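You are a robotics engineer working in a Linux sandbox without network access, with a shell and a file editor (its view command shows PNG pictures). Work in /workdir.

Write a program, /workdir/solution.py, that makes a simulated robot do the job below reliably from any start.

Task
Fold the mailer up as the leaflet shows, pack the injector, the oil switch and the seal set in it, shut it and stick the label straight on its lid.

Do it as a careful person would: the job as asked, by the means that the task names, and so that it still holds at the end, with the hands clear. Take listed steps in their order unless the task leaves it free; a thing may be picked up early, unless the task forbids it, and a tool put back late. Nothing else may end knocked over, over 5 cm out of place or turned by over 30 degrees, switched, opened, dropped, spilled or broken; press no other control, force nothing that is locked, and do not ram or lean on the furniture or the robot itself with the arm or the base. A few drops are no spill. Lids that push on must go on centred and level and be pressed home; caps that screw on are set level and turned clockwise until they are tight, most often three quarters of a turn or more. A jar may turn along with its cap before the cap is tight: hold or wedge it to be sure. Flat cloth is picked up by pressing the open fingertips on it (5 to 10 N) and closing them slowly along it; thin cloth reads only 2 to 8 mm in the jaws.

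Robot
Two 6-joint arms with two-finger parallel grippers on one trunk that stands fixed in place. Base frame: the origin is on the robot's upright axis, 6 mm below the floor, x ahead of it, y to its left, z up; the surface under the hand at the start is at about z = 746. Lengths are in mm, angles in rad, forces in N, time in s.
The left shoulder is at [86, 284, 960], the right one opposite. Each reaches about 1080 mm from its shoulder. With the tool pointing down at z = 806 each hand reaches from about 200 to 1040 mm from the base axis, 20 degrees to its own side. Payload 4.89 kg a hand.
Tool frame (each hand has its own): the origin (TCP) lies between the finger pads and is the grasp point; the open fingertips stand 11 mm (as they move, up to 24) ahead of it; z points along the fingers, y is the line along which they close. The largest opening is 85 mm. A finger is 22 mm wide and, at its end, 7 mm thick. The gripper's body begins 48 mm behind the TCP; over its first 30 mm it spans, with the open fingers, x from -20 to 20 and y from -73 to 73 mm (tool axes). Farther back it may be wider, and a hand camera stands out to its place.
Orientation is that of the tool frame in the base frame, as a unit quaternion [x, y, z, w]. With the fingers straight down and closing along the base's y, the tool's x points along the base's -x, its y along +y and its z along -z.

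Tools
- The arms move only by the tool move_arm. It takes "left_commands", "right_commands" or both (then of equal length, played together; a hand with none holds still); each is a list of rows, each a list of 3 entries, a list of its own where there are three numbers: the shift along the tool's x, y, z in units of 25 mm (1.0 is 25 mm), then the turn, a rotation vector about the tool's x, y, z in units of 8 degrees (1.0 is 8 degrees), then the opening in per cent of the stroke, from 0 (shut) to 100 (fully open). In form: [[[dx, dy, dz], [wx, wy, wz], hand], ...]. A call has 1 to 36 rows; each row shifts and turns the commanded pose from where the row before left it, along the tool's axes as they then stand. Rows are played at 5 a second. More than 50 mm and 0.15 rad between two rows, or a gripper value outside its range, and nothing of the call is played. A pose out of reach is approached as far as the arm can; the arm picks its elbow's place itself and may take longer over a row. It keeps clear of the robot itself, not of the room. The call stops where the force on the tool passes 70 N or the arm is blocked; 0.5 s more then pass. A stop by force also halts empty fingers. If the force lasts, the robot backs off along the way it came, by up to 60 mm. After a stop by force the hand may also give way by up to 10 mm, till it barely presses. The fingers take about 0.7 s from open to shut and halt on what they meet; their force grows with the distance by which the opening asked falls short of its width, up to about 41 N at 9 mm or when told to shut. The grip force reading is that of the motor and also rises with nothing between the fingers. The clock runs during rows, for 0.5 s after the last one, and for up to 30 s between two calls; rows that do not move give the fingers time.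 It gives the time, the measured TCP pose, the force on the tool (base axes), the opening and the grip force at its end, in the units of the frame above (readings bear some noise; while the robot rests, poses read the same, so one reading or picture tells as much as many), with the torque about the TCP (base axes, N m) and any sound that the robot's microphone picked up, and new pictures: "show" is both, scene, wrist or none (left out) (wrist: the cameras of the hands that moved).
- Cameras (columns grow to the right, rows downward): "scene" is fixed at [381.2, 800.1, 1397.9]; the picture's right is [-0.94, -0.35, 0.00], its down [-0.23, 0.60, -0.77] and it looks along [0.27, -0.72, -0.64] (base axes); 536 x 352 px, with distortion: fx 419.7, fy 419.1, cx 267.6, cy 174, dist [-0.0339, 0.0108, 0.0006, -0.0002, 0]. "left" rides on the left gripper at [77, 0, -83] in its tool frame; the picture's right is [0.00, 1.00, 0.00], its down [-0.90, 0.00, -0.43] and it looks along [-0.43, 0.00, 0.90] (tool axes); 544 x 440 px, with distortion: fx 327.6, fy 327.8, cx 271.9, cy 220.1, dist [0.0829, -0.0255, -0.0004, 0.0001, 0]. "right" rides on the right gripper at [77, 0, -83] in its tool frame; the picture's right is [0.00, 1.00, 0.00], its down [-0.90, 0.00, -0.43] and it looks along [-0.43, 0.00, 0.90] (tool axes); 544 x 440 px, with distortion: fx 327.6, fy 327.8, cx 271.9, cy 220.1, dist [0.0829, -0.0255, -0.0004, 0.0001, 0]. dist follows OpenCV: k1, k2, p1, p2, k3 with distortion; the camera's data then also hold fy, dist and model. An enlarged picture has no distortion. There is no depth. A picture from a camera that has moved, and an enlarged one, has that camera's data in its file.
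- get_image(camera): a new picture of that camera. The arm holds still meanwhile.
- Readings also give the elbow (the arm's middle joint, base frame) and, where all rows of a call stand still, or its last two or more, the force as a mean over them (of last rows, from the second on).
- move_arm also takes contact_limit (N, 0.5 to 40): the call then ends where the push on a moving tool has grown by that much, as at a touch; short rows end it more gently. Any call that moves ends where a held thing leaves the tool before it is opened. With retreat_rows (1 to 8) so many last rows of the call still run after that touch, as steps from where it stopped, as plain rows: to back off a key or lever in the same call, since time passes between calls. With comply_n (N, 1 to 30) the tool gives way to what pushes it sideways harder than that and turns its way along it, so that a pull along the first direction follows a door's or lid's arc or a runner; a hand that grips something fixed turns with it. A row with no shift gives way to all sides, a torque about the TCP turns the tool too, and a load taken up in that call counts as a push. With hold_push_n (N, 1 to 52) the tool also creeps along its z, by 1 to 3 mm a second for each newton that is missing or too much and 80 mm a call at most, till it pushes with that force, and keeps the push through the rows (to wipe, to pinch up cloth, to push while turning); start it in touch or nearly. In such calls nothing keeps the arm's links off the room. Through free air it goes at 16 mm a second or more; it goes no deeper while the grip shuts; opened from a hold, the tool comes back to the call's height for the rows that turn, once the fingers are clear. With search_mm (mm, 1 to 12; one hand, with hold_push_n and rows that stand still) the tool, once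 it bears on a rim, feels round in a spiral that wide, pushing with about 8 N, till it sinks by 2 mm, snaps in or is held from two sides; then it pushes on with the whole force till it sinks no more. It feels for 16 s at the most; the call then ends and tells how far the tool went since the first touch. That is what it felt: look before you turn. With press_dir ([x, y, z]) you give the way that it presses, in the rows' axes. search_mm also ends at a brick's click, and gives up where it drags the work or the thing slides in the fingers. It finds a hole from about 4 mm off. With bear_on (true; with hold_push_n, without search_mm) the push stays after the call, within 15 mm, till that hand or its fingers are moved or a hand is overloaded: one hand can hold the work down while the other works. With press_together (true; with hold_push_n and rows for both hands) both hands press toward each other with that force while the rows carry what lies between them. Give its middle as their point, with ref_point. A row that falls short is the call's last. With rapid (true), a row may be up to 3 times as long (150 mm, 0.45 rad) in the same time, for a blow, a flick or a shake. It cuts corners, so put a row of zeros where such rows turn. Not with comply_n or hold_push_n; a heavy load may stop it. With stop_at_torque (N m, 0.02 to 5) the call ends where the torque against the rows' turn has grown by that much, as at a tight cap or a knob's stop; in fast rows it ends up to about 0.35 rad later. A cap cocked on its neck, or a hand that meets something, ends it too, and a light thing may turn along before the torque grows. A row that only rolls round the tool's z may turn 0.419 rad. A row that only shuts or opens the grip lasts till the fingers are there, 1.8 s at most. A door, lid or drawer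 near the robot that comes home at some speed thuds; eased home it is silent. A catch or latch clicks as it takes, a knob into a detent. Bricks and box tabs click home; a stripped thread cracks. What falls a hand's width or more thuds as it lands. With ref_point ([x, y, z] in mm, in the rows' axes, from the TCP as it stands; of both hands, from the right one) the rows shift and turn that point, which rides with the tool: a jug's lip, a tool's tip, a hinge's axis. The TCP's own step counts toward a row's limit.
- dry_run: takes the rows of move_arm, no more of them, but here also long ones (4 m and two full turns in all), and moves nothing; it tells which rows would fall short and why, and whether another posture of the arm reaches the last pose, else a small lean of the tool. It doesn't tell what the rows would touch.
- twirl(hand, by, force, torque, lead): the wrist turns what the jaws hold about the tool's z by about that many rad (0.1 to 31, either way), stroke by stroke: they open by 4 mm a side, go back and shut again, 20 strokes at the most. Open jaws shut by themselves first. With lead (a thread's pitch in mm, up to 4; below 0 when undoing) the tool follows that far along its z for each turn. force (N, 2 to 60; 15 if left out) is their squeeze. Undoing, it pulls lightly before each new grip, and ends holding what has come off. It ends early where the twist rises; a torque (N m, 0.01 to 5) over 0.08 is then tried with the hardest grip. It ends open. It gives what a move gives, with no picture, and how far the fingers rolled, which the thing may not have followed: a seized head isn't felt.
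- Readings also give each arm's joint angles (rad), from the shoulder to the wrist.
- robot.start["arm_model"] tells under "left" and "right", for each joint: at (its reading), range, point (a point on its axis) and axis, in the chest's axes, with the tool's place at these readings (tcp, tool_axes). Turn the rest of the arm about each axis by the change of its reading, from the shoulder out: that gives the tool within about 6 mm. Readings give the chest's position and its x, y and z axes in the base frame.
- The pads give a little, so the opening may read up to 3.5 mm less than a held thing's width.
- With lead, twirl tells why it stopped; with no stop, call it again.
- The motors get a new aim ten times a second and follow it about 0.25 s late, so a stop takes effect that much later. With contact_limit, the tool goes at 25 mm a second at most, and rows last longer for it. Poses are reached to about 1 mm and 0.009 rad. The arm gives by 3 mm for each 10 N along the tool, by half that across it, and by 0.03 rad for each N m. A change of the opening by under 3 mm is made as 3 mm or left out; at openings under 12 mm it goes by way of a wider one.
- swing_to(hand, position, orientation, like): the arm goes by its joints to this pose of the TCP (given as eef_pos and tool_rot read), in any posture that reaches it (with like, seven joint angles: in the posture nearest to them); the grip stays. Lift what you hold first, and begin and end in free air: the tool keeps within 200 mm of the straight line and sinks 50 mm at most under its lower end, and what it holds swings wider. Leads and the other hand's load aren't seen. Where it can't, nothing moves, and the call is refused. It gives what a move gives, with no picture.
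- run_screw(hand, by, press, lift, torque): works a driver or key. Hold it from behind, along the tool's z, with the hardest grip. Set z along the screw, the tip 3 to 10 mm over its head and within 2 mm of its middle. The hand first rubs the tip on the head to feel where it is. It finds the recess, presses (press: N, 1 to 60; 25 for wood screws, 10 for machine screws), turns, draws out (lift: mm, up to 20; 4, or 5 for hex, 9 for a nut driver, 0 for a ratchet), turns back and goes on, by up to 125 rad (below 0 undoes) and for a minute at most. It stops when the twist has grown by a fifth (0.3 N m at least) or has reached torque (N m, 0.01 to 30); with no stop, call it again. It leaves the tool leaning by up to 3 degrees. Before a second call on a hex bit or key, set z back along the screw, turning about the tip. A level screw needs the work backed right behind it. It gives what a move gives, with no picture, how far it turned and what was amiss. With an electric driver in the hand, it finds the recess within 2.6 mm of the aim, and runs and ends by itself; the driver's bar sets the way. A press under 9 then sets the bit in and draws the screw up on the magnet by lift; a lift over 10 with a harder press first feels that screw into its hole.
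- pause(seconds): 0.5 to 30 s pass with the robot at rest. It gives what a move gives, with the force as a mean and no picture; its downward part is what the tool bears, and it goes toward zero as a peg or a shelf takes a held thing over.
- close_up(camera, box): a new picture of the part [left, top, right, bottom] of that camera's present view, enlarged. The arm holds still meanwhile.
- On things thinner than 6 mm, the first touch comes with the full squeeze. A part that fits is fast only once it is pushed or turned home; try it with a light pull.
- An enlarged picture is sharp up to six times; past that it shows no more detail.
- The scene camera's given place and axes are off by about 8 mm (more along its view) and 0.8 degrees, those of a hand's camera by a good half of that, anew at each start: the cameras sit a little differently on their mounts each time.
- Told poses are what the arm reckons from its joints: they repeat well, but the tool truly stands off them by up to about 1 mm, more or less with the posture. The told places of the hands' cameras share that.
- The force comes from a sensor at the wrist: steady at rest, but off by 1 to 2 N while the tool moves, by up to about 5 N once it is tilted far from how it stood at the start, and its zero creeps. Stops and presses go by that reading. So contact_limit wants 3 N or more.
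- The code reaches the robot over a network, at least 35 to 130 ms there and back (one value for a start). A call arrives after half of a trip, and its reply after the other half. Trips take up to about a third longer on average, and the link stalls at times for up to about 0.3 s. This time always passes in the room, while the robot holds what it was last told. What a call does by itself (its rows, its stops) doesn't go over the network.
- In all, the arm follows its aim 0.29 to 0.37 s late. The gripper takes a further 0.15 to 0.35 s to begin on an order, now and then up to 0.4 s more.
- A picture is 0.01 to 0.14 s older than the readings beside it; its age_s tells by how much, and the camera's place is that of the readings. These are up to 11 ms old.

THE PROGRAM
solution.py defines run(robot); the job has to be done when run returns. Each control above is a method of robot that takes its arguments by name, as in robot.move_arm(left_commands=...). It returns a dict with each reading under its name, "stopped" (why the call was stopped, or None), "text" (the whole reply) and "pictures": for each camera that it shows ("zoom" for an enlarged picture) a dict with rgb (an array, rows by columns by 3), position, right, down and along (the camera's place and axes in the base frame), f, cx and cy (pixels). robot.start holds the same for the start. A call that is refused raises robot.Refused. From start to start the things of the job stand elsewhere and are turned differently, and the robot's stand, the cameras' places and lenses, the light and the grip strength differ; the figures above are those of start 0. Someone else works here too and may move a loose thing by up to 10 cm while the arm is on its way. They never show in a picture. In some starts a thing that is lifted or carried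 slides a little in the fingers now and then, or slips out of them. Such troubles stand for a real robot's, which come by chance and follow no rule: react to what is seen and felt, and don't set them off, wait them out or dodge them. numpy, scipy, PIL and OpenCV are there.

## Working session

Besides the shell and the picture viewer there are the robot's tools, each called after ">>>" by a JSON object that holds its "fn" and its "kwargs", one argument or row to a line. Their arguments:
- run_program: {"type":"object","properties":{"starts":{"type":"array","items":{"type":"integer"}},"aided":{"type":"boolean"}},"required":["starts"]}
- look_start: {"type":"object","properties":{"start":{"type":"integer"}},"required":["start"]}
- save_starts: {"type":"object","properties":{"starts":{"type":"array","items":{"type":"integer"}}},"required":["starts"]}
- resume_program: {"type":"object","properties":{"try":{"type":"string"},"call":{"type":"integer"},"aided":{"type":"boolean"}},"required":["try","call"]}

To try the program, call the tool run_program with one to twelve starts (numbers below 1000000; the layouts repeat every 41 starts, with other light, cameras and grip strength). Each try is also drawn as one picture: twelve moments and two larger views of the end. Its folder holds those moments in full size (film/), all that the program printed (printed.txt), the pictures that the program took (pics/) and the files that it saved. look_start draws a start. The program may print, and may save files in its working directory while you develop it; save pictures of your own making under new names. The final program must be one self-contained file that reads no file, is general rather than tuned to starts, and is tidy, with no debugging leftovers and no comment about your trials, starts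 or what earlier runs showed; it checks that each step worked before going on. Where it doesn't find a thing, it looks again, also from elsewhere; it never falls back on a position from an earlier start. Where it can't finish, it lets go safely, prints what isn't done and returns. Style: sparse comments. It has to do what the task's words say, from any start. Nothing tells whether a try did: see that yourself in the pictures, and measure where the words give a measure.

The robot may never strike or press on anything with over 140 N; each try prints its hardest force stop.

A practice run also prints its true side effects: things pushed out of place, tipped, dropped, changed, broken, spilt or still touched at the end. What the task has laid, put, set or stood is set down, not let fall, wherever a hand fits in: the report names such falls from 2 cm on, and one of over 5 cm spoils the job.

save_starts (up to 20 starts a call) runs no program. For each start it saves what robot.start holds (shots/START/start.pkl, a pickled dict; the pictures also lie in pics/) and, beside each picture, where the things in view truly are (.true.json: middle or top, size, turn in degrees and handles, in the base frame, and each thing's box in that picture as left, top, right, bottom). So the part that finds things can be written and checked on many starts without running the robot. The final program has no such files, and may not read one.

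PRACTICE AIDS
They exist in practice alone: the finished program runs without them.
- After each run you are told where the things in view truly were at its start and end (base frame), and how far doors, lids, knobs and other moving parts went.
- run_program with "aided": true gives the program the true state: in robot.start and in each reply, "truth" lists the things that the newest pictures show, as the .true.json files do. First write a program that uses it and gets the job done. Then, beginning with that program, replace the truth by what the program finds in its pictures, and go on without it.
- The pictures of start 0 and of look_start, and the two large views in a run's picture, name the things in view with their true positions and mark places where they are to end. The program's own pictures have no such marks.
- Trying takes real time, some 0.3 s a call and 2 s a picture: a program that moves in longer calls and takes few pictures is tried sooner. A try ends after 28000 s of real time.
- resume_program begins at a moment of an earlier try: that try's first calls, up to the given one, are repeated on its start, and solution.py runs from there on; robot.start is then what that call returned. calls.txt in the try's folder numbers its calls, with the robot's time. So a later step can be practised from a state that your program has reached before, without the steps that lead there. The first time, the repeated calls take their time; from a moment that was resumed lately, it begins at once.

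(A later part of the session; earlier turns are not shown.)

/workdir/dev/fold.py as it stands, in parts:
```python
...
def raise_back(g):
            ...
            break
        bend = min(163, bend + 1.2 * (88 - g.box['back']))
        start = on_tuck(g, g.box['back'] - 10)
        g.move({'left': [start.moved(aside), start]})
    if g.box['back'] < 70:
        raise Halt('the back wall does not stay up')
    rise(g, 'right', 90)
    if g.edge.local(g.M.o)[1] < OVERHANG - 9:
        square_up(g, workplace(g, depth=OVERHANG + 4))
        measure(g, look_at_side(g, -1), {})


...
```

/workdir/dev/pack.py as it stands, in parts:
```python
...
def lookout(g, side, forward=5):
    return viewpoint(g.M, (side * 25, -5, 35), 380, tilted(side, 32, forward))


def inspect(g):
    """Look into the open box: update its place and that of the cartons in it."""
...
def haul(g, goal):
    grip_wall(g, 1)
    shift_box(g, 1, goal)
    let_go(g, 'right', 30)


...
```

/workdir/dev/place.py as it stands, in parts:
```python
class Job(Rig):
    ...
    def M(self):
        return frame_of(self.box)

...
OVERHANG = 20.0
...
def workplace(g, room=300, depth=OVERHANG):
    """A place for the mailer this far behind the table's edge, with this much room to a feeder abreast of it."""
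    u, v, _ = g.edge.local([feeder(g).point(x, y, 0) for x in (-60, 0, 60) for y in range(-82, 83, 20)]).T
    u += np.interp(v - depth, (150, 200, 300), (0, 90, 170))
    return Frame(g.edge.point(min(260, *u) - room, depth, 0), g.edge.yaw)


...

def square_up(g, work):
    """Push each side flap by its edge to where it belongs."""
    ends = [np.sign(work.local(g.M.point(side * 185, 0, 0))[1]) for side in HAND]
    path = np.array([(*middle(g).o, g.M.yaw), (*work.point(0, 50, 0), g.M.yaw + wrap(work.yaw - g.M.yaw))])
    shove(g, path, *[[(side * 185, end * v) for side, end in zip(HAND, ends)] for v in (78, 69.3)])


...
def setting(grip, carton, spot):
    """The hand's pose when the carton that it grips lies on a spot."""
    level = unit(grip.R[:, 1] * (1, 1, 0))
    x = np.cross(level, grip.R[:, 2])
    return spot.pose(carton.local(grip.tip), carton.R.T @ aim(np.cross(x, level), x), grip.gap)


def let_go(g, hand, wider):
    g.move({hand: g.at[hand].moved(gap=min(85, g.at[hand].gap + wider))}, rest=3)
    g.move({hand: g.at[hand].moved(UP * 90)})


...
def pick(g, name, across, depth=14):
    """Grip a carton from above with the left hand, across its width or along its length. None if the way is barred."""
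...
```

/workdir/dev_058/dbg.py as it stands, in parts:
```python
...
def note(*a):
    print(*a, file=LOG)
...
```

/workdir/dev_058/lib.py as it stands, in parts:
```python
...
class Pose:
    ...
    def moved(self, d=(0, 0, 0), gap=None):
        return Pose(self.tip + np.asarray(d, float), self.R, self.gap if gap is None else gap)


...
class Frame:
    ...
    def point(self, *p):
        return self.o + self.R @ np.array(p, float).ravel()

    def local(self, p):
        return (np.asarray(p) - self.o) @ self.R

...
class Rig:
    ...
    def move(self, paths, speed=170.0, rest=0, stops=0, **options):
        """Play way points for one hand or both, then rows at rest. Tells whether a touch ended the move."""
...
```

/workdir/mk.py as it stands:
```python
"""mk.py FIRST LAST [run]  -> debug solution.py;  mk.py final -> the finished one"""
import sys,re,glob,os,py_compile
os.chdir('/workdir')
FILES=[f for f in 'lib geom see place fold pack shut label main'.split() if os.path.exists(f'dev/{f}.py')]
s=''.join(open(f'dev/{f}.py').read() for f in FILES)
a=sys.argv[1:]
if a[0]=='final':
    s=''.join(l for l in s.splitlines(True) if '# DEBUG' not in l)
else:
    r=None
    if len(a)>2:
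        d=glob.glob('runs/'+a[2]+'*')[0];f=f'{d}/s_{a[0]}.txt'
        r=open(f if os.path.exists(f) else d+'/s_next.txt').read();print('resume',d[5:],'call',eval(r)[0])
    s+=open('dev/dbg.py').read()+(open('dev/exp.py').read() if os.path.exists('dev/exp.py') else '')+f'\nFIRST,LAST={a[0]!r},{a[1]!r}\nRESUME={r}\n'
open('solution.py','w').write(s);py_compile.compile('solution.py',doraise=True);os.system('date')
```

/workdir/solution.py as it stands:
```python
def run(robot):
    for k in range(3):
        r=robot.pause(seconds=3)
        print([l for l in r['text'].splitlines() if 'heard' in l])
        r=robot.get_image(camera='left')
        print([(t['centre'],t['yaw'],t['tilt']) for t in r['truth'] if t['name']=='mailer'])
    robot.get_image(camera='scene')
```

```bash
cd /workdir && python3 - <<'E'
p=open('dev/place.py').read()
p=p.replace('''def square_up(g, work):
    """Push each side flap by its edge to where it belongs."""
    ends = [np.sign(work.local(g.M.point(side * 185, 0, 0))[1]) for side in HAND]
''','''def square_up(g, work, ends):
    """Push each side flap by its front (-1) or rear (1) edge to where it belongs."""
''')
p=p.replace('''            square_up(g, work)
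''','''            square_up(g, work, [np.sign(work.local(g.M.point(side * 185, 0, 0))[1]) for side in HAND])
''')
open('dev/place.py','w').write(p)
p=open('dev/fold.py').read()
p=p.replace("square_up(g, workplace(g, depth=OVERHANG + 4))","square_up(g, workplace(g), (-1, -1))")
open('dev/fold.py','w').write(p)
E
cat > dev/exp.py <<'E'

_rise=rise
def rise(g,hand,by):
    _rise(g,hand,by)
    if by==90 and np.hypot(686-g.label['x'],-292-g.label['y'])<15:
        g.edge=Frame(g.edge.point(0,14,0),g.edge.yaw-3); note('TEST SWING',g.edge.local(g.M.o))
_stow=stow
def stow(g,name):
    if name=='oil switch' and np.hypot(932-g.label['x'],-107-g.label['y'])<8:
        grip=pick(g,name,True); spot=Frame(g.M.point(-255,48,0),g.cartons[name].yaw+108); goal=setting(grip,g.cartons[name],spot)
        g.move({'left':[grip.moved(UP*40),goal.moved(UP*40),goal.moved(UP*2)]}); let_go(g,'left',16); g.cartons[name]=spot
        g.move({'left':lookout(g,-1)})
        haul(g,Frame(g.M.point(-93,0,0),g.M.yaw)); inspect(g); note('TEST NEAR')
    _stow(g,name)
E
python3 mk.py raise_back raise_front 067_start35
```

```text
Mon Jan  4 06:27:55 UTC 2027
resume 067_start35 call 35
```

>>> {"fn": "resume_program", "kwargs": {
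  "try": "067_start35",
  "call": 35,
  "aided": true
}}

```text
start 35: the program ran to its end; ended at 159 s after 45 calls; force stops 0; side effects: sk mailer is still touched; picture: runs/069_start35/film.png
truly, at the start (base frame, mm): mailer middle [691.0, 162.0, 737.0], turned -132.0 degrees; injector middle [765.0, 514.0, 746.0], turned -37.0 degrees; mailer inside top [694.0, 160.0, 738.0], turned -132.0 degrees; oil switch middle [595.0, 409.0, 751.0], turned -49.0 degrees; seal set middle [922.0, 445.0, 746.0], turned 107.0 degrees; label middle [686.0, -292.0, 810.0], turned -56.0 degrees; mailer right inner wall middle [557.0, 13.0, 737.0], turned to 0.0 degrees (shut 90.0, open 0.0); mailer right wall top middle [579.0, 38.0, 737.0], turned to 0.0 degrees (shut 90.0, open 0.0); mailer right outer wall middle [602.0, 63.0, 737.0], turned to 0.0 degrees (shut 90.0, open 0.0); mailer right back ear middle [673.0, 7.0, 737.0], turned to 0.0 degrees (shut 90.0, open 0.0); mailer right front ear middle [539.0, 128.0, 737.0], turned to -0.0 degrees (shut 90.0, open 0.0); mailer right lid wing middle [751.0, -46.0, 737.0], turned to 0.0 degrees (shut 90.0, open 0.0); mailer front wall middle [623.0, 224.0, 737.0], turned to 0.0 degrees (shut 90.0, open 0.0); mailer left front ear middle [709.0, 318.0, 737.0], turned to -0.0 degrees (shut 90.0, open 0.0); mailer back wall middle [760.0, 101.0, 737.0], turned to -0.0 degrees (shut 90.0, open 0.0); label feeder middle [716.0, -271.0, 773.0], turned -56.0 degrees
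truly, at the end (base frame, mm): mailer middle [580.0, 98.0, 737.0], turned -90.0 degrees; injector middle [765.0, 514.0, 746.0], turned -37.0 degrees; mailer inside top [584.0, 98.0, 738.0], turned -90.0 degrees; oil switch middle [595.0, 409.0, 751.0], turned -49.0 degrees; seal set middle [922.0, 445.0, 746.0], turned 107.0 degrees; label middle [686.0, -292.0, 810.0], turned -56.0 degrees; mailer back wall middle [645.0, 98.0, 767.0], turned to 83.5 degrees (shut 90.0, open 0.0); mailer left outer wall middle [579.0, 232.0, 737.0], turned to 0.0 degrees (shut 90.0, open 0.0); mailer front wall middle [516.0, 98.0, 767.0], turned to 85.2 degrees (shut 90.0, open 0.0); mailer left back ear middle [648.0, 225.0, 765.0], turned to -9.0 degrees (shut 90.0, open 0.0); mailer left front ear middle [511.0, 225.0, 765.0], turned to -9.1 degrees (shut 90.0, open 0.0); mailer left wall top middle [579.0, 266.0, 737.0], turned to 0.1 degrees (shut 90.0, open 0.0); mailer right lid wing middle [654.0, -17.0, 858.0], turned to 0.0 degrees (shut 90.0, open 0.0); mailer lid middle [654.0, 98.0, 857.0], turned to 1.1 degrees (shut 90.0, open 0.0); mailer left lid wing middle [654.0, 213.0, 858.0], turned to 0.0 degrees (shut 90.0, open 0.0); mailer left inner wall middle [579.0, 299.0, 737.0], turned to -0.1 degrees (shut 90.0, open 0.0)
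truly, parts that move: mailer right inner wall turns from 90 (shut) to 0 (open) degrees: 0 at the start, 0 to 0.6 on the way, 0.5 at the end; mailer right wall top turns from 90 (shut) to 0 (open) degrees: 0 at the start, -0.5 to 0 on the way, -0.5 at the end; mailer right outer wall turns from 90 (shut) to 0 (open) degrees: 0 at the start, -0.1 to 0.1 on the way, 0 at the end; mailer right back ear turns from 90 (shut) to 0 (open) degrees: 0 at the start, -23.7 to 0 on the way, -9 at the end; mailer right front ear turns from 90 (shut) to 0 (open) degrees: -0 at the start, -21.8 to -0 on the way, -9.1 at the end; mailer right lid wing turns from 90 (shut) to 0 (open) degrees: 0 at the start, 0 to 0 on the way, 0 at the end; mailer front wall turns from 90 (shut) to 0 (open) degrees: 0 at the start, -0.2 to 144.2 on the way, 85.2 at the end; mailer left front ear turns from 90 (shut) to 0 (open) degrees: -0 at the start, -21.8 to -0 on the way, -9.1 at the end
```

```bash
cd /workdir && grep -B2 -A22 "TEST SWING" runs/069_start35/log.txt | cut -c1-170; python3 mk.py pack stick_label 067_start31
```

```text
SEE measure 0.73 err -0.5,0.2,1.1 -0.4d t0 back=85/85 Rbe=-10/-9 Lbe=-9/? | 
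t=116.6 | r 196,22,73 e 0,-1,0 F -1,1,0 g 0.0
TEST SWING [-92.85933901  -1.45394018   0.        ]
t=120.5 | r 185,-80,12 e 0,-2,0 F 0,-1,0 g 4.0 | l -186,-78,13 e -1,0,1 F 0,1,0 g 4.0
t=121.5 | r 185,-79,0 e 0,-1,0 F 0,0,0 g 4.0 | l -186,-79,0 e -1,-1,0 F 0,0,0 g 4.0
t=124.0 | r 176,-53,0 e 0,-1,0 F 0,0,-1 g 4.0 | l -194,-44,-1 e -1,-1,0 F 0,1,0 g 4.0
t=126.0 | r 176,-62,41 e 0,-1,0 F -1,0,-1 g 9.9 | l -195,-54,41 e -1,-1,0 F 0,1,0 g 9.9
t=128.1 | l -174,32,188 e 0,0,1 F 0,0,0 g 0.0
SEE measure 0.82 err -0.6,0.5,1.1 -0.1d t0 | Lbe=-9 Rbe=-9
STAGE raise_front 66 t=128
t=129.9 | l -70,-1,100 e 0,-1,0 F 1,0,1 g 0.0
t=131.4 | l -43,14,14 e 0,-1,0 F 1,1,0 g 0.0
t=132.9 | l -44,14,5 e 0,-1,14 F 1,-6,36 g 0.0
t=136.5 | r 40,-138,-20 e 0,-1,1 F -1,0,0 g 0.0
t=137.6 | r 40,-125,-25 e 0,-1,1 F 0,0,0 g 0.0
t=145.4 | r 40,-31,25 e 0,0,7 F 2,-3,13 g 0.0
t=151.1 | r 40,-30,24 e 0,0,7 F 2,-2,12 g 0.0
SEE held 158 err -0.7,3.5,1.1 0.9d t0 | Lbe=-9 Lfe=-22 Rfe=-22 back=84 front=144
t=154.5 | r 40,-99,23 e 0,0,0 F -1,0,0 g 0.0
t=158.5 | r 194,61,178 e 0,0,0 F -2,1,0 g 0.0
SEE measure 0.96 err -0.2,-0.0,1.1 -0.2d t0 front=85/85 Rfe=-9/? Lfe=-7/-9 Rfe=-9/? Lfe=-7/? | Lbe=-9 back=84
DONE 77 t=158
SEE end err -0.2,-0.0,1.1 -0.2d t0 | Lbe=-9 Lfe=-9 back=84 front=85
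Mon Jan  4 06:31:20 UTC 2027
resume 067_start31 call 162
```

>>> {"fn": "resume_program", "kwargs": {
  "try": "067_start31",
  "call": 162,
  "aided": true
}}

```text
start 31: the program ran to its end; ended at 739 s after 229 calls; force stops 0; side effects: none; picture: runs/070_start31/film.png
truly, at the start (base frame, mm): mailer middle [693.0, 138.0, 746.0], turned -75.0 degrees; injector middle [842.0, 542.0, 755.0], turned 91.0 degrees; mailer inside top [697.0, 139.0, 747.0], turned -75.0 degrees; oil switch middle [755.0, 573.0, 760.0], turned -101.0 degrees; seal set middle [648.0, 499.0, 755.0], turned 30.0 degrees; label middle [932.0, -107.0, 819.0], turned -89.0 degrees; mailer right front ear middle [638.0, -8.0, 746.0], turned to -0.0 degrees (shut 90.0, open 0.0); mailer front wall middle [604.0, 114.0, 746.0], turned to 0.0 degrees (shut 90.0, open 0.0); mailer right outer wall middle [728.0, 9.0, 746.0], turned to 0.0 degrees (shut 90.0, open 0.0); mailer right wall top middle [736.0, -24.0, 746.0], turned to 0.0 degrees (shut 90.0, open 0.0); mailer right inner wall middle [745.0, -56.0, 746.0], turned to 0.0 degrees (shut 90.0, open 0.0); mailer right back ear middle [813.0, 39.0, 746.0], turned to 0.0 degrees (shut 90.0, open 0.0); mailer left front ear middle [572.0, 238.0, 746.0], turned to -0.0 degrees (shut 90.0, open 0.0); mailer back wall middle [782.0, 162.0, 746.0], turned to -0.0 degrees (shut 90.0, open 0.0); mailer left inner wall middle [640.0, 333.0, 746.0], turned to 0.0 degrees (shut 90.0, open 0.0); mailer left outer wall middle [658.0, 268.0, 746.0], turned to 0.0 degrees (shut 90.0, open 0.0)
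truly, at the end (base frame, mm): label middle [663.0, 30.0, 806.0], turned -82.0 degrees; mailer left wall top middle [643.0, 151.0, 807.0], turned to 93.0 degrees (shut 90.0, open 0.0); mailer right wall top middle [670.0, -48.0, 807.0], turned to 82.5 degrees (shut 90.0, open 0.0); mailer left lid wing middle [645.0, 142.0, 782.0], turned to 93.4 degrees (shut 90.0, open 0.0); mailer left outer wall middle [643.0, 154.0, 777.0], turned to 89.6 degrees (shut 90.0, open 0.0); mailer right lid wing middle [669.0, -39.0, 782.0], turned to 91.3 degrees (shut 90.0, open 0.0); mailer right outer wall middle [670.0, -51.0, 777.0], turned to 89.6 degrees (shut 90.0, open 0.0); mailer left inner wall middle [644.0, 147.0, 777.0], turned to 86.3 degrees (shut 90.0, open 0.0); mailer right inner wall middle [669.0, -44.0, 778.0], turned to 96.7 degrees (shut 90.0, open 0.0); mailer lid middle [657.0, 52.0, 805.0], turned to 91.5 degrees (shut 90.0, open 0.0); mailer front wall middle [595.0, 43.0, 776.0], turned to 89.6 degrees (shut 90.0, open 0.0); mailer tuck flap middle [598.0, 44.0, 775.0], turned to 88.1 degrees (shut 90.0, open 0.0); mailer back wall middle [717.0, 60.0, 777.0], turned to 90.7 degrees (shut 90.0, open 0.0); label feeder middle [969.0, -106.0, 782.0], turned -89.0 degrees
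truly, parts that move: mailer right front ear turns from 90 (shut) to 0 (open) degrees: -0 at the start, -19.9 to 152.8 on the way, 89.5 at the end; mailer front wall turns from 90 (shut) to 0 (open) degrees: 0 at the start, -0.4 to 143.5 on the way, 89.6 at the end; mailer right outer wall turns from 90 (shut) to 0 (open) degrees: 0 at the start, -0.1 to 90.4 on the way, 89.6 at the end; mailer right wall top turns from 90 (shut) to 0 (open) degrees: 0 at the start, -0.5 to 92.5 on the way, 82.5 at the end; mailer right inner wall turns from 90 (shut) to 0 (open) degrees: 0 at the start, 0 to 119.8 on the way, 96.7 at the end; mailer right back ear turns from 90 (shut) to 0 (open) degrees: 0 at the start, -25.3 to 151.7 on the way, 89.5 at the end; mailer left front ear turns from 90 (shut) to 0 (open) degrees: -0 at the start, -19.9 to 154.2 on the way, 89.5 at the end; mailer back wall turns from 90 (shut) to 0 (open) degrees: -0 at the start, -1 to 146.8 on the way, 90.7 at the end
```

```bash
cd /workdir && grep -B2 -A62 "TEST NEAR" runs/070_start31/log.txt | cut -c1-130; grep "HALT\|DONE\|CRASH" runs/070_start31/log.txt
```

```text
tcarton injector [  2.4 670.8 168.6  95.3]
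CART injector -22.2,31.3,3 -1d / -25.7,30.9,14 1d t0
TEST NEAR
t=424.0 | l -163,47,121 e 0,0,0 F 0,0,1 g 58.9
tcarton oil switch [  1.6 670.2 309.8 187. ]
pick oil switch [ 0.1 -1.2 15.9] 0.0
t=425.7 | l -163,46,44 e -1,-1,0 F -1,0,1 g 58.9
t=427.0 | l -163,47,39 e 0,0,0 F -1,0,0 g 58.9 stopped in row 4 (left hand): the force on the tool changed by as much as was asked
t=428.7 | l -163,46,179 e 0,-1,0 F -1,0,0 g 58.9
t=431.1 | r 166,-17,261 e 0,0,0 F 2,2,-1 g 0.0 | l -165,-18,261 e 1,0,0 F -3,2,-1 g 0.0
SEE measure 0.80 err -0.8,1.8,0.4 -0.2d t0 | Linner=86
tcarton injector [  2.3 670.5 168.8  95.4]
CART injector -22.6,30.8,3 -1d / -25.8,30.6,14 -0d t0
t=434.4 | r 400,-139,420 e -1,-1,0 F 0,1,1 g 0.0 | l -135,-80,421 e 2,0,0 F -1,0,0 g 0.0
tcarton oil switch [  3.1 670.2 309.8   6.5]
t=438.6 | r 100,-8,32 e 0,0,0 F 0,1,1 g 40.3
t=440.9 | r 100,-8,32 e 0,0,0 F 1,1,1 g 9.6
t=444.2 | r 100,-8,31 e 0,0,-1 F -1,0,1 g 9.6
t=446.2 | r 100,-8,32 e 0,0,0 F 0,1,1 g 30.4
t=447.5 | r 100,-8,122 e 0,0,0 F 0,1,0 g 30.4
t=450.8 | l -320,48,118 e 0,0,0 F -1,0,1 g 57.7
tcarton oil switch [  1.5 669.9 309.7   6.9]
pick oil switch [ 0.2  1.3 15.9] 0.1
t=452.3 | l -319,48,44 e 0,0,0 F -1,0,0 g 57.7
t=454.2 | l -320,47,18 e 0,0,0 F -1,0,0 g 57.7
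t=456.6 | l -320,48,18 e 0,0,0 F 0,0,0 g 35.3
grip 35.3 24.3
t=458.4 | l -385,49,27 e -1,-1,1 F -1,0,-1 g 35.3
t=459.7 | l -385,49,18 e -1,-1,1 F -1,-1,2 g 35.3
t=461.2 | l -385,49,17 e -1,-1,0 F -1,0,1 g 47.7
t=462.6 | l -384,49,108 e 0,-1,1 F 0,0,-1 g 47.7
t=463.9 | r 100,-8,32 e 0,0,0 F 0,1,2 g 40.3
t=466.4 | r 100,-8,32 e 0,0,0 F 1,0,1 g 9.6
t=468.3 | r 100,-8,32 e 0,0,0 F 0,1,1 g 9.6
t=470.3 | r 100,-8,32 e 0,0,0 F 0,2,1 g 30.4
t=471.6 | r 100,-8,122 e 0,0,0 F 1,1,0 g 30.4
t=474.3 | r 166,-17,261 e 0,0,0 F 1,2,-2 g 0.0 | l -166,-17,262 e 1,0,0 F -4,1,-2 g 0.0
SEE measure 0.81 err -0.7,2.1,0.4 0.5d t0 | Rinner=95 Rtop=84
tcarton injector [  2.3 681.1  76.4  95.7]
CART injector -22.0,30.8,3 -1d / -24.7,30.0,14 1d t0
t=477.6 | l -320,47,122 e 0,-1,1 F -1,0,0 g 58.3
tcarton oil switch [  1.4 663.9 373.9   7.1]
pick oil switch [ 0.2  1.  15.9] -0.1
t=479.2 | l -320,46,45 e 0,-1,1 F 0,0,1 g 58.3
t=480.9 | l -320,46,22 e 0,-1,1 F -1,0,0 g 58.3
t=482.7 | l -320,46,21 e 0,-2,0 F -1,0,0 g 35.3
grip 35.3 26.4
t=485.2 | l -179,-18,99 e 1,0,1 F -1,0,-1 g 35.3
tcarton oil switch [  3.8 616.5 226.7   7. ]
CART oil switch -178.6,-16.5,77 -89d / -179.9,-15.8,94 -89d t0
SEE measure 0.79 err -0.5,2.2,0.4 0.4d t0 | Linner=86
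t=488.7 | l 55,-16,65 e 1,2,-1 F -1,0,0 g 35.3
t=491.6 | l 54,-10,24 e 0,0,0 F -1,0,1 g 35.3 stopped in row 10 (left hand): the force on the tool changed by as much as was asked
SEE down err -0.5,2.2,0.4 0.4d t0 | Linner=86 Rinner=95 Rtop=84
t=493.7 | l 54,-10,25 e 0,0,0 F -1,0,0 g 42.5
t=495.2 | l 55,-18,110 e 0,0,0 F -1,1,-1 g 42.5
t=498.1 | r 167,-17,261 e 0,0,0 F 0,2,-1 g 0.0 | l -166,-18,262 e 1,0,0 F -2,1,0 g 0.0
SEE measure 0.81 err -0.9,1.9,0.4 0.5d t0 | Rinner=95 Rtop=84
tcarton injector [  2.3 681.   76.1  95.8]
CART injector -21.9,30.5,3 -1d / -24.9,29.8,14 0d t0
tcarton oil switch [  1.9 650.6  -2.    7. ]
CART oil switch 52.3,-8.6,3 -90d / 53.3,-8.3,19 -90d t0
t=502.2 | l -444,44,112 e 0,0,1 F 0,0,0 g 85.2
tcarton seal set [  1.4 648.1 498.3  30.6]
pick seal set [ 0.3  0.7 10.9] -0.6
DONE 388 t=738
```

```bash
cd /workdir && for d in runs/05[0-7]* runs/06* runs/070*; do if grep -q "dabbed" $d/log.txt 2>/dev/null; then echo "$(basename $d) $(grep 'SEE end' $d/log.txt | cut -d'|' -f2)"; fi; done; grep -n "Rtop" runs/070_start31/log.txt | sed 's/SEE \([a-z]*\).*|/\1/' | head -30
```

```text
050_start13  Linner=85 Ltop=94
050_start16  Linner=86 Ltop=94
050_start2  Linner=85 Ltop=94
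051_start10  Linner=86
051_start11  Linner=86
051_start12  Linner=86 Ltop=94
051_start14  Linner=85 Ltop=95
051_start3  Linner=85 Ltop=94 Rwing=94
051_start4  Linner=85 Ltop=94
051_start5  
051_start7  Linner=85 Ltop=94
051_start8  Linner=86 Ltop=94
052_start47  Linner=86
052_start58  Linner=86
052_start59  Lwing=94
052_start60  Rinner=94 Rtop=85
052_start61  Linner=86 Lwing=94
052_start63  Linner=86 Lwing=94
052_start64  Linner=86 Ltop=94 Rtop=86
052_start65  Linner=85 Ltop=94
052_start66  Linner=86 Ltop=94 Rtop=86
055_start107  Linner=86 Ltop=94
055_start41  Linner=85 Ltop=94
055_start42  Rtop=86
055_start56  Linner=86 Ltop=94
055_start61  Lwing=94 Rtop=86
055_start62  Linner=85 Ltop=94 Rinner=94 Rtop=86
055_start88  Linner=86
055_start97  Linner=86 Ltop=94
055_start99  
065_start26  Linner=85 Ltop=95
065_start31  Linner=86 Ltop=94 Lwing=95 Rinner=97 Rtop=82
066_start27  Linner=86 Lwing=94 Rtop=86
066_start35  Linner=85 Ltop=94 Rtop=86
070_start31  Linner=86 Rinner=97 Rtop=82
96:measure Rinner=95 Rtop=84
112:down Linner=86 Rinner=95 Rtop=84
116:measure Rinner=95 Rtop=84
138:measure Rinner=95 Rtop=84
154:measure Rinner=95 Rtop=84
162:held Rinner=95 Rtop=84 Rwing=155
165:measure Linner=86 Rtop=84
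170:held Rinner=96 Rtop=84 tuck=83
177:measure Linner=86 Rinner=97 Rtop=83
182:lid Linner=86 Rinner=97 Rtop=83 lid=8 tuck=72
184:lid Linner=86 Rtop=83 lid=26 tuck=74
188:lid Linner=86 Rtop=83 lid=57 tuck=118
190:lid Rinner=97 Rtop=83 lid=65 tuck=118
192:lid Rinner=97 Rtop=82 lid=69 tuck=106
194:lid Rinner=97 Rtop=82 lid=76 tuck=100
196:lid Rinner=97 Rtop=82 lid=82 tuck=97
201:measure Linner=86 Rinner=97 Rtop=82
205:pressed Linner=86 Rinner=97 Rtop=82
210:measure Linner=86 Rinner=97 Rtop=82
226:measure Rinner=97 Rtop=82
250:measure Linner=86 Rinner=97 Rtop=82
253:end Linner=86 Rinner=97 Rtop=82
```

```bash
cd /workdir && mv dev/exp.py old/exp_070.py && python3 mk.py final && wc -l solution.py && awk 'length>120' solution.py; grep -n "note(\|tell(\|DEBUG\|fake(\|versus(\|lab(\|keep(\|open(" solution.py; python3 - <<'E'
import ast,re
src=open('solution.py').read(); t=ast.parse(src)
names=[n.name for n in ast.walk(t) if isinstance(n,(ast.FunctionDef,ast.ClassDef))]+[x.id for n in t.body if isinstance(n,ast.Assign) for x in n.targets if isinstance(x,ast.Name)]
print('unused',[n for n in names if len(re.findall(r'\b'+n+r'\b',src))<2])
E
python3 -m pyflakes solution.py 2>/dev/null; grep -n "#" solution.py | cut -c1-150; cp solution.py final_071.py; rm -rf dev_071; cp -r dev dev_071
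```

```text
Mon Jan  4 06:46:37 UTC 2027
1575 solution.py
unused ['run']
136:            # A stop leaves both hands where they stand.
149:# The blank, flat, in its own frame: x to the right, y toward the lid, z up from the table.
150:# name: (parent, point on the crease, way the panel extends, outline)
194:# Corners of the shut fingers' ends, from the point between the tips.
470:# name: (size, the colour channel that stands out, and by how much)
1114:        # Closing on the way up keeps the tabs off the floor.
1165:# name: (where it is set down in the box, its turn there, whether it is gripped across its width)
1189:        # Beside the oil switch, or squarely on top of it where that leaves no room.
1247:            # The hand has no room beside the box.
```

```bash
cd /workdir && cat dev/see.py
```

```text
LENS = vec(77, 0, -83)


def viewpoint(frame, target, distance, R, gap=0.0):
    """The pose from which the hand's camera sees a point past its own fingers."""
    tcp = np.asarray(target, float) - R @ (distance * vec(-sind(10), 0, cosd(10)) + LENS)
    return frame.pose(tcp + R[:, 2] * tip_length(gap), R, gap)


def hand_capsules(pose, whole):
    half = pose.gap / 2
    parts = [((0, 0, -85), (0, 0, -260), 45)]
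    for s in (1, -1):
        parts += [((0, s * (half + 6), -5), (0, s * (half + 8), -50), 16),
                  ((0, s * (half + 18), -58), (0, s * 52, -100), 24)]
    if whole:
        parts += [((82, 0, -130), (-45, 0, -130), 34), ((0, 0, -265), (0, 0, -300), 120)]
    return [(pose.tip + pose.R @ vec(*a), pose.tip + pose.R @ vec(*b), r) for a, b, r in parts]


class View:
    """A picture of a hand's camera; mounts holds how the cameras truly sit."""

    def __init__(self, hand, picture, mounts, poses):
        self.hand, self.mounts, self.rgb = hand, mounts, np.asarray(picture['rgb'])
        self.raw = dict(picture)  # DEBUG
        self.place = vec(*picture['position'])
        self.axes = np.column_stack([picture[k] for k in ('right', 'down', 'along')])
        self.focal = vec(picture['f'], picture.get('fy', picture['f']))
        self.middle = vec(picture['cx'], picture['cy'])
        self.dist = picture.get('dist', np.zeros(5))
        self.smooth = cv2.GaussianBlur(self.rgb.astype('f4'), (0, 0), 0.7)
        self.blue = np.ascontiguousarray(self.smooth[..., 2])
        self.blockers = [c for h, p in poses.items() for c in hand_capsules(p, h != hand)]

    def camera(self, state=None):
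        d = vec(*[(state or {}).get((self.hand, i), self.mounts.get((self.hand, i), 0.0)) for i in range(6)])
        return self.place + self.axes @ d[:3], self.axes @ cv2.Rodrigues(np.radians(d[3:]))[0]

    def project(self, P, state=None):
        eye, axes = self.camera(state)
        d = (P - eye) @ axes
        depth = np.maximum(d[..., 2], 1e-3)
        x, y, k = d[..., 0] / depth, d[..., 1] / depth, self.dist
        r2 = np.minimum(x * x + y * y, 1.6)
        s = 1 + k[0] * r2 + k[1] * r2 * r2 + 2 * k[2] * np.clip(y, -2, 2) + 2 * k[3] * np.clip(x, -2, 2)
        return np.stack([x * s + k[3] * r2, y * s + k[2] * r2], -1) * self.focal + self.middle

    def shows(self, P):
        """Which points lie in the picture and are not behind a hand."""
        uv = self.project(P)
        ok = (uv > 4).all(-1) & (uv < vec(*self.blue.shape[::-1]) - 5).all(-1)
        eye = self.camera()[0]
        ray = P - eye
        length2 = (ray * ray).sum(-1)
        for a, b, r in self.blockers:
            for c in np.linspace(a, b, 2 + int(1.5 * np.linalg.norm(b - a) / r)) - eye:
                along = ray @ c
                t = np.clip(along / length2, 0, 1)
                ok &= c @ c - 2 * t * along + t * t * length2 > r * r
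        return ok

    def sample(self, image, uv):
        uv = np.clip(uv, -10, 2000).astype('f4')
        return cv2.remap(image, uv[..., 0], uv[..., 1], cv2.INTER_LINEAR, borderMode=cv2.BORDER_REPLICATE)

    def steps(self, uv, normal, reach):
        """How sharply the picture turns from pale to dark along these normals, every half pixel."""
        at = np.arange(-int(2 * reach) - 2, int(2 * reach) + 3) / 2
        line = uv[:, None] + at[:, None] * normal[:, None]
        across = normal[:, None, ::-1] * (1, -1)
        b = sum(self.sample(self.blue, line + k * across) for k in (-1.5, 0, 1.5)) / 3
        level = maximum_filter1d(b, 11, axis=1)[:, 2:-2]
        return at[2:-2], (b[:, :-4] - b[:, 4:]) / (level + 15)


class Sheet:
    """Hinged panels whose outlines are matched to pictures. A state holds x, y, z, yaw and the creases' angles."""

    def __init__(self, panels, thickness):
        self.panels, self.names, self.thickness = panels, list(panels), thickness
        self.raster = np.full((1400, 1400), 255, np.uint8)
        rows = []
        for i, (name, (parent, crease, way, outline)) in enumerate(panels.items()):
            corners = np.array(outline, float)
            cv2.fillPoly(self.raster, [np.round(corners * 2 + 700).astype(np.int32)], i)
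            creases = [(c, w, o) for n, (p, c, w, o) in panels.items() if p and name in (n, p)]
            for a, b in zip(corners, np.roll(corners, -1, 0)):
                n = int(np.linalg.norm(b - a) / 5)
                for t in (np.arange(n) + 0.5) / max(n, 1):
                    p = a + t * (b - a)
                    cut = not any(abs((p - c) @ w) < 0.1 for c, w, _ in creases)
                    rows.append((i, cut, *p, 0, *unit(b - a)[::-1] * (1, -1), 0))
        rows = np.array(rows)
        self.owner, self.cut, self.spot, self.out = rows[:, 0].astype(int), rows[:, 1] > 0, rows[:, 2:5], rows[:, 5:]

    def frames(self, s):
        R0 = turn('z', s['yaw']) @ turn('x', s.get('pitch', 0)) @ turn('y', s.get('roll', 0))
        R, t = zip(*[panel_frame(n, s, self.panels) for n in self.names])
        return R0 @ np.array(R), np.array(t) @ R0.T + (s['x'], s['y'], s['z'])

    def first_hit(self, frames, eye, P, skip):
        """Distance past each point at which its line of sight meets another panel."""
        length = np.linalg.norm(P - eye, axis=1)
        first = np.full(len(P), np.inf)
        for i, (R, t) in enumerate(zip(*frames)):
            e, ray = (eye - t) @ R, (P - eye) @ R
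            k = (self.thickness * (e[2] > 0) - e[2]) / np.where(abs(ray[:, 2]) < 1e-6, 1e-6, ray[:, 2])
            cell = np.clip((e[:2] + k[:, None] * ray[:, :2]) * 2 + 700.5, 0, 1399).astype(int)
            hit = (self.raster[cell[:, 1], cell[:, 0]] == i) & (k > 0) & (skip != i)
            first = np.where(hit, np.minimum(first, (k - 1) * length), first)
        return first

    def edges(self, s, view, only=None):
        """The outline points that this view should show: their numbers, flat places, pixels and normals."""
        frames = R, t = self.frames(s)
        eye = view.camera(s)[0]
        n = np.flatnonzero(np.isin(self.owner, [self.names.index(k) for k in only or self.names]))
        R, t, spot = R[self.owner[n]], t[self.owner[n]], self.spot[n].copy()
        spot[:, 2] = self.thickness * (((eye - t) * R[:, :, 2]).sum(1) > 0)
        P, out = np.einsum('nij,nj->ni', R, spot) + t, np.einsum('nij,nj->ni', R, self.out[n])
        uv = view.project(P, s)
        along = view.project(P + np.cross(R[:, :, 2], out), s) - uv
        normal = along[:, ::-1] * (1, -1) / (np.linalg.norm(along, axis=1)[:, None] + 1e-9)
        spread = ((view.project(P + out, s) - uv) * normal).sum(1)
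        normal *= np.sign(spread)[:, None]
        far_face = P + R[:, :, 2] * (self.thickness - 2 * spot[:, 2:])
        rim = ((view.project(far_face, s) - uv) * normal).sum(1)
        margin = out * (2 / np.maximum(abs(spread), 0.2))[:, None]
        ok = view.shows(P) & (abs(spread) > 0.2)
        ok &= self.first_hit(frames, eye, P - margin, self.owner[n]) > -3
        beyond = self.first_hit(frames, eye, P + margin, self.owner[n])
        ok &= np.isinf(beyond) | (self.cut[n] & (rim > 1.2) & (beyond > -3))
        return n[ok], spot[ok], uv[ok], normal[ok]

    def support(self, s, views, only=None, reach=2.0):
        """For each outline point in sight, how clearly the pictures show an edge there, from 0 to 1."""
        found = []
        for view in views:
            _, _, uv, normal = self.edges(s, view, only)
            if len(uv):
                found.append(np.clip((view.steps(uv, normal, reach)[1].max(1) - 0.06) / 0.1, 0, 1))
        return np.concatenate(found or [[0.0]])

    def scan(self, s, views, key, values, only=None):
        scores = [(self.support({**s, key: v}, views, only) - 0.4).sum() for v in values]
        return {**s, key: float(values[int(np.argmax(np.convolve(scores, (1, 2, 1), 'same')))])}

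    def fit(self, start, views, free, reaches=(8, 4, 2.5, 2), only=None):
        """Refine the free entries of a state; free gives how far off each may be."""
        keys, sigma = list(free), vec(*free.values())
        x = x0 = vec(*[start.get(k, 0.0) for k in keys])

        def state(values):
            return {**start, **dict(zip(keys, values))}

        def misses(values):
            s = state(values)
            R, t = self.frames(s)
            return np.concatenate([((view.project(np.einsum('nij,nj->ni', R[own], spot) + t[own], s) - goal)
                                    * normal).sum(1) for view, own, spot, goal, normal in matches])

        for reach in reaches:
            matches = []
            for view in views:
                n, spot, uv, normal = self.edges(state(x), view, only)
                if len(n):
                    at, drop = view.steps(uv, normal, reach + 0.5)
                    best = (drop * np.exp(-0.5 * (at / reach) ** 2))[:, 1:-1].argmax(1) + 1
                    for _ in range(2):
                        a, b, c = [drop[np.arange(len(n)), best + k] for k in (-1, 0, 1)]
                        shift = at[best] + 0.25 * (a - c) / np.minimum(a - 2 * b + c, -1e-6)
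                        best = np.clip(best + (c > b) - 1 * (a > b), 1, len(at) - 2)
                    ok = (b > 0.09) & (b >= np.maximum(a, c))
                    matches.append((view, self.owner[n][ok], spot[ok], (uv + shift[:, None] * normal)[ok], normal[ok]))
            if sum(len(m[1]) for m in matches) < 5:
                break
            miss = misses(x)
            J = np.column_stack([(misses(x + 0.02 * e) - miss) / 0.02 for e in np.eye(len(x))])
            step = np.zeros(len(x))
            for scale in np.linspace(reach / 2, reach / 4, 6):
                weight = 0.3 / (1 + ((miss + J @ step) / scale) ** 2)
                step = -np.linalg.solve(J.T * weight @ J + np.diag(sigma ** -2),
                                        J.T * weight @ miss + (x - x0) / sigma ** 2)
            x = x + step
        self.matches = matches  # DEBUG
        return state(x)


MAILER = Sheet(PANELS, 3.0)
PLACE = dict(x=15, y=15, yaw=5)
CELL = 4.0
GRID = np.dstack(np.meshgrid(np.arange(250, 1300, CELL), np.arange(-900, 900, CELL)))


def from_above(view, z):
    """The picture laid out on a level plane over GRID, and where it holds."""
    P = np.dstack([GRID, np.full(GRID.shape[:2], z)])
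    return view.sample(view.smooth, view.project(P)) + 4, view.shows(P)


def wood_and_card(view, z):
    rgb, seen = from_above(view, z)
    warm, yellow = np.log(rgb[..., 0] / rgb[..., 2]), np.log(rgb[..., 1] / rgb[..., 2])
    middle = seen & (abs(GRID[..., 0] - 750) < 170) & (abs(GRID[..., 1]) < 600)
    if middle.sum() < 100:
        return np.zeros_like(seen), np.zeros_like(seen), seen
    sure = middle & (yellow > np.percentile(yellow[middle], 85) - 0.15)
    wood = (abs(yellow - np.median(yellow[sure])) < 0.2) & (abs(warm - np.median(warm[sure])) < 0.3)
    card = (warm < np.median(warm[sure]) - 0.4) & (rgb[..., 2] > 1.3 * np.median(rgb[..., 2][sure]))
    return wood & seen, card & seen, seen


def spot_blank(views, z):
    """Rough place of the flat blank, by matching its shape at every turn."""
    evidence = np.clip(sum(card * 1.0 - wood for wood, card, _ in [wood_and_card(v, z) for v in views]), -1, 1)
    shape = cv2.resize((MAILER.raster < 255).astype('f4'), (175, 175), interpolation=cv2.INTER_AREA)
    shape = 2 * shape - cv2.dilate(shape, np.ones((11, 11)))
    best = []
    for yaw in range(-180, 180, 3):
        turned = cv2.warpAffine(shape, cv2.getRotationMatrix2D((87, 87), -yaw, 1), (175, 175))
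        score = cv2.filter2D(evidence.astype('f4'), -1, turned, borderType=cv2.BORDER_CONSTANT)
        best.append((score.max(), *GRID.reshape(-1, 2)[score.argmax()], z, yaw))
    return dict(zip(('x', 'y', 'z', 'yaw'), max(best)[1:]))


def table_edge(views, z, near=None):
    """A frame on the table's front edge, with x along it to the right and y into the table."""
    along = np.arange(-500.0, 501, 8)
    if near is None:
        near, depth, turns = Frame((500, 0, z), -90), np.arange(-260.0, 261), np.arange(-14, 14.1, 0.2)
    else:
        depth, turns = np.arange(-45.0, 46), np.arange(-2, 2.01, 0.05)
    P = near.o + along[:, None, None] * near.R[:, 0] + depth[None, :, None] * near.R[:, 1]
    rise = np.zeros(P.shape[:2], 'f4')
    for view in views:
        rgb = view.sample(view.smooth, view.project(P)) + 4
        yellow = cv2.GaussianBlur(np.log(rgb[..., 1] ** 2 / rgb[..., 2] / rgb[..., 0]), (9, 1), 1.5)
        rise += np.clip(np.gradient(yellow, axis=1), 0, 0.08) * view.shows(P)
    best = []
    for a in turns:
        cols = np.arange(len(depth)) + along[:, None] * np.tan(np.radians(a))
        score = np.sum([np.interp(c, np.arange(len(depth)), r, 0, 0) for c, r in zip(cols, rise)], axis=0)
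        best.append((score.max(), depth[score.argmax()], a))
    score, shift, a = max(best)
    return Frame(near.point(0, shift, 0), near.yaw + a) if score > 0.8 else None


# name: (size, the colour channel that stands out, and by how much)
CARTONS = {'injector': ((105, 46, 22), 0, 0.5), 'seal set': ((70, 45, 22), 1, 0.11),
           'oil switch': ((60, 36, 32), 2, 0.17)}
COMPASS = np.array([(cosd(a), sind(a)) for a in range(0, 360, 10)])
CORNERS = np.array([(x, y, z) for z in (0, 1) for x, y in ((-0.5, -0.5), (0.5, -0.5), (0.5, 0.5), (-0.5, 0.5))])


def carton_blobs(view, white, name, level):
    """Patches of a carton's colour: where they would lie at that level, their size in mm2 and their outline."""
    _, channel, margin = CARTONS[name]
    tone = np.log(view.smooth / white + 0.03)
    lead = tone[..., channel] - np.delete(tone, channel, axis=2).max(2)
    mask = ((lead > margin) & (tone.max(2) > -1.9)).astype(np.uint8)
    eye, axes = view.camera()
    join = 2 * int(6 * view.focal[0] / (eye[2] - level)) + 1
    count, labels = cv2.connectedComponents(cv2.dilate(mask, np.ones((join, join))))
    for k in np.argsort(-np.bincount(labels[mask > 0], minlength=count))[:8]:
        pixels = np.argwhere((labels == k) & (mask > 0))[:, ::-1]
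        if len(pixels) > 30:
            hull = cv2.convexHull(pixels.astype('f4'))[:, 0]
            rays = np.c_[(hull - view.middle) / view.focal, np.ones(len(hull))] @ axes.T
            if (rays[:, 2] < -0.2).all():
                flat = (eye + rays * (level - eye[2]) / rays[:, 2:])[:, :2]
                yield (flat.max(0) + flat.min(0)) / 2, cv2.contourArea(flat.astype('f4')), hull


def find_carton(views, whites, name, floor, where, tolerance):
    """The frame under a carton's middle, with x along its length; where tells which places count."""
    size = vec(*CARTONS[name][0])
    fits = []
    for view in views:
        for spot, area, hull in carton_blobs(view, whites[view.hand], name, floor + size[2] / 2):
            if not (0.35 < area / size[0] / size[1] < 3.2 and where(vec(*spot, floor))):
                continue
            scale = np.linalg.norm(view.camera()[0] - (*spot, floor)) / view.focal[0]

            def corners(q):
                return CORNERS * size @ turn('z', q[2]).T + (q[0], q[1], floor)

            def misses(q):
                outline = (view.project(corners(q)) @ COMPASS.T).max(0) + q[3]
                spare = (outline - (hull @ COMPASS.T).max(0)) * scale
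                return np.append(np.where(spare > 0, 2 * np.log1p(abs(spare) / 2), spare), 3 * q[3])

            fit = min((least_squares(misses, (*spot, a, 0), loss='soft_l1', max_nfev=25) for a in (0, 45, 90, 135)),
                      key=lambda f: f.cost)
            hidden = 1 - view.shows(corners(fit.x)).mean()
            fits.append((np.sqrt(np.mean(fit.fun ** 2)) + 4 * hidden + 0.5 * scale, *fit.x[:3]))
    if fits and min(fits)[0] < tolerance:
        _, x, y, yaw = min(fits)
        note('tcarton', name, np.round(min(fits), 1))  # DEBUG
        return Frame((x, y, floor), yaw)
    return None


LABEL = Sheet({'label': (None, (0, 0), (0, 1), both_halves([(55, -46), (55, 46)]))}, 0.0)
FEEDER_HEIGHT = 75.0


def spot_label(views, whites, z):
    """The place of the label: a pale oblong with the dark feeder behind it."""
    shape = np.zeros((2, 61, 61), 'f4')
    shape[0, 19:42, 17:44] = 1
    shape[1, 42:55, 15:46] = 1
    shape[0] = 2 * shape[0] - cv2.dilate(shape[0], np.ones((5, 5)))
    pale, dark, count = np.zeros((3, *GRID.shape[:2]), 'f4')
    for view in views:
        rgb, seen = from_above(view, z + FEEDER_HEIGHT)
        rgb = rgb / whites[view.hand]
        count += seen
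        pale += seen * (cv2.morphologyEx(rgb[..., 2], cv2.MORPH_CLOSE, np.ones((5, 5))) > 0.7)
        dark += seen * ((rgb[..., 2] < 0.5) & (rgb[..., 2] > rgb[..., 1]) & (rgb[..., 2] < 1.8 * rgb[..., 0]))
    best = []
    for yaw in range(-180, 180, 3):
        warp = cv2.getRotationMatrix2D((30, 30), -yaw, 1)
        a, b = [cv2.filter2D(e / np.maximum(count, 1), -1, cv2.warpAffine(k, warp, (61, 61))) / k[k > 0].sum()
                for e, k in zip((pale, dark), shape)]
        score = a * np.maximum(b, 0)
        best.append((score.max(), *GRID.reshape(-1, 2)[score.argmax()], z + FEEDER_HEIGHT, yaw))
    found = [(0.15, None)]
    for score, *place in [max(best[k:k + 15]) for k in range(0, len(best), 15)]:
        state = LABEL.fit(dict(zip(('x', 'y', 'z', 'yaw'), place)), views, PLACE)
        found.append((score * LABEL.support(state, views).mean(), state))
    return max(found, key=lambda f: f[0])[1]


def card_colour(views, s):
    """The colour that each hand's camera gives the flat blank."""
    P = np.mgrid[-80:81:10, -100:281:10, 3:4].reshape(3, -1).T @ turn('z', s['yaw']).T + (s['x'], s['y'], s['z'])
    return {h: np.median(np.vstack([v.sample(v.smooth, v.project(P)[None])[0][v.shows(P)]
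                                    for v in views if v.hand == h]), axis=0) for h in ('left', 'right')}
```

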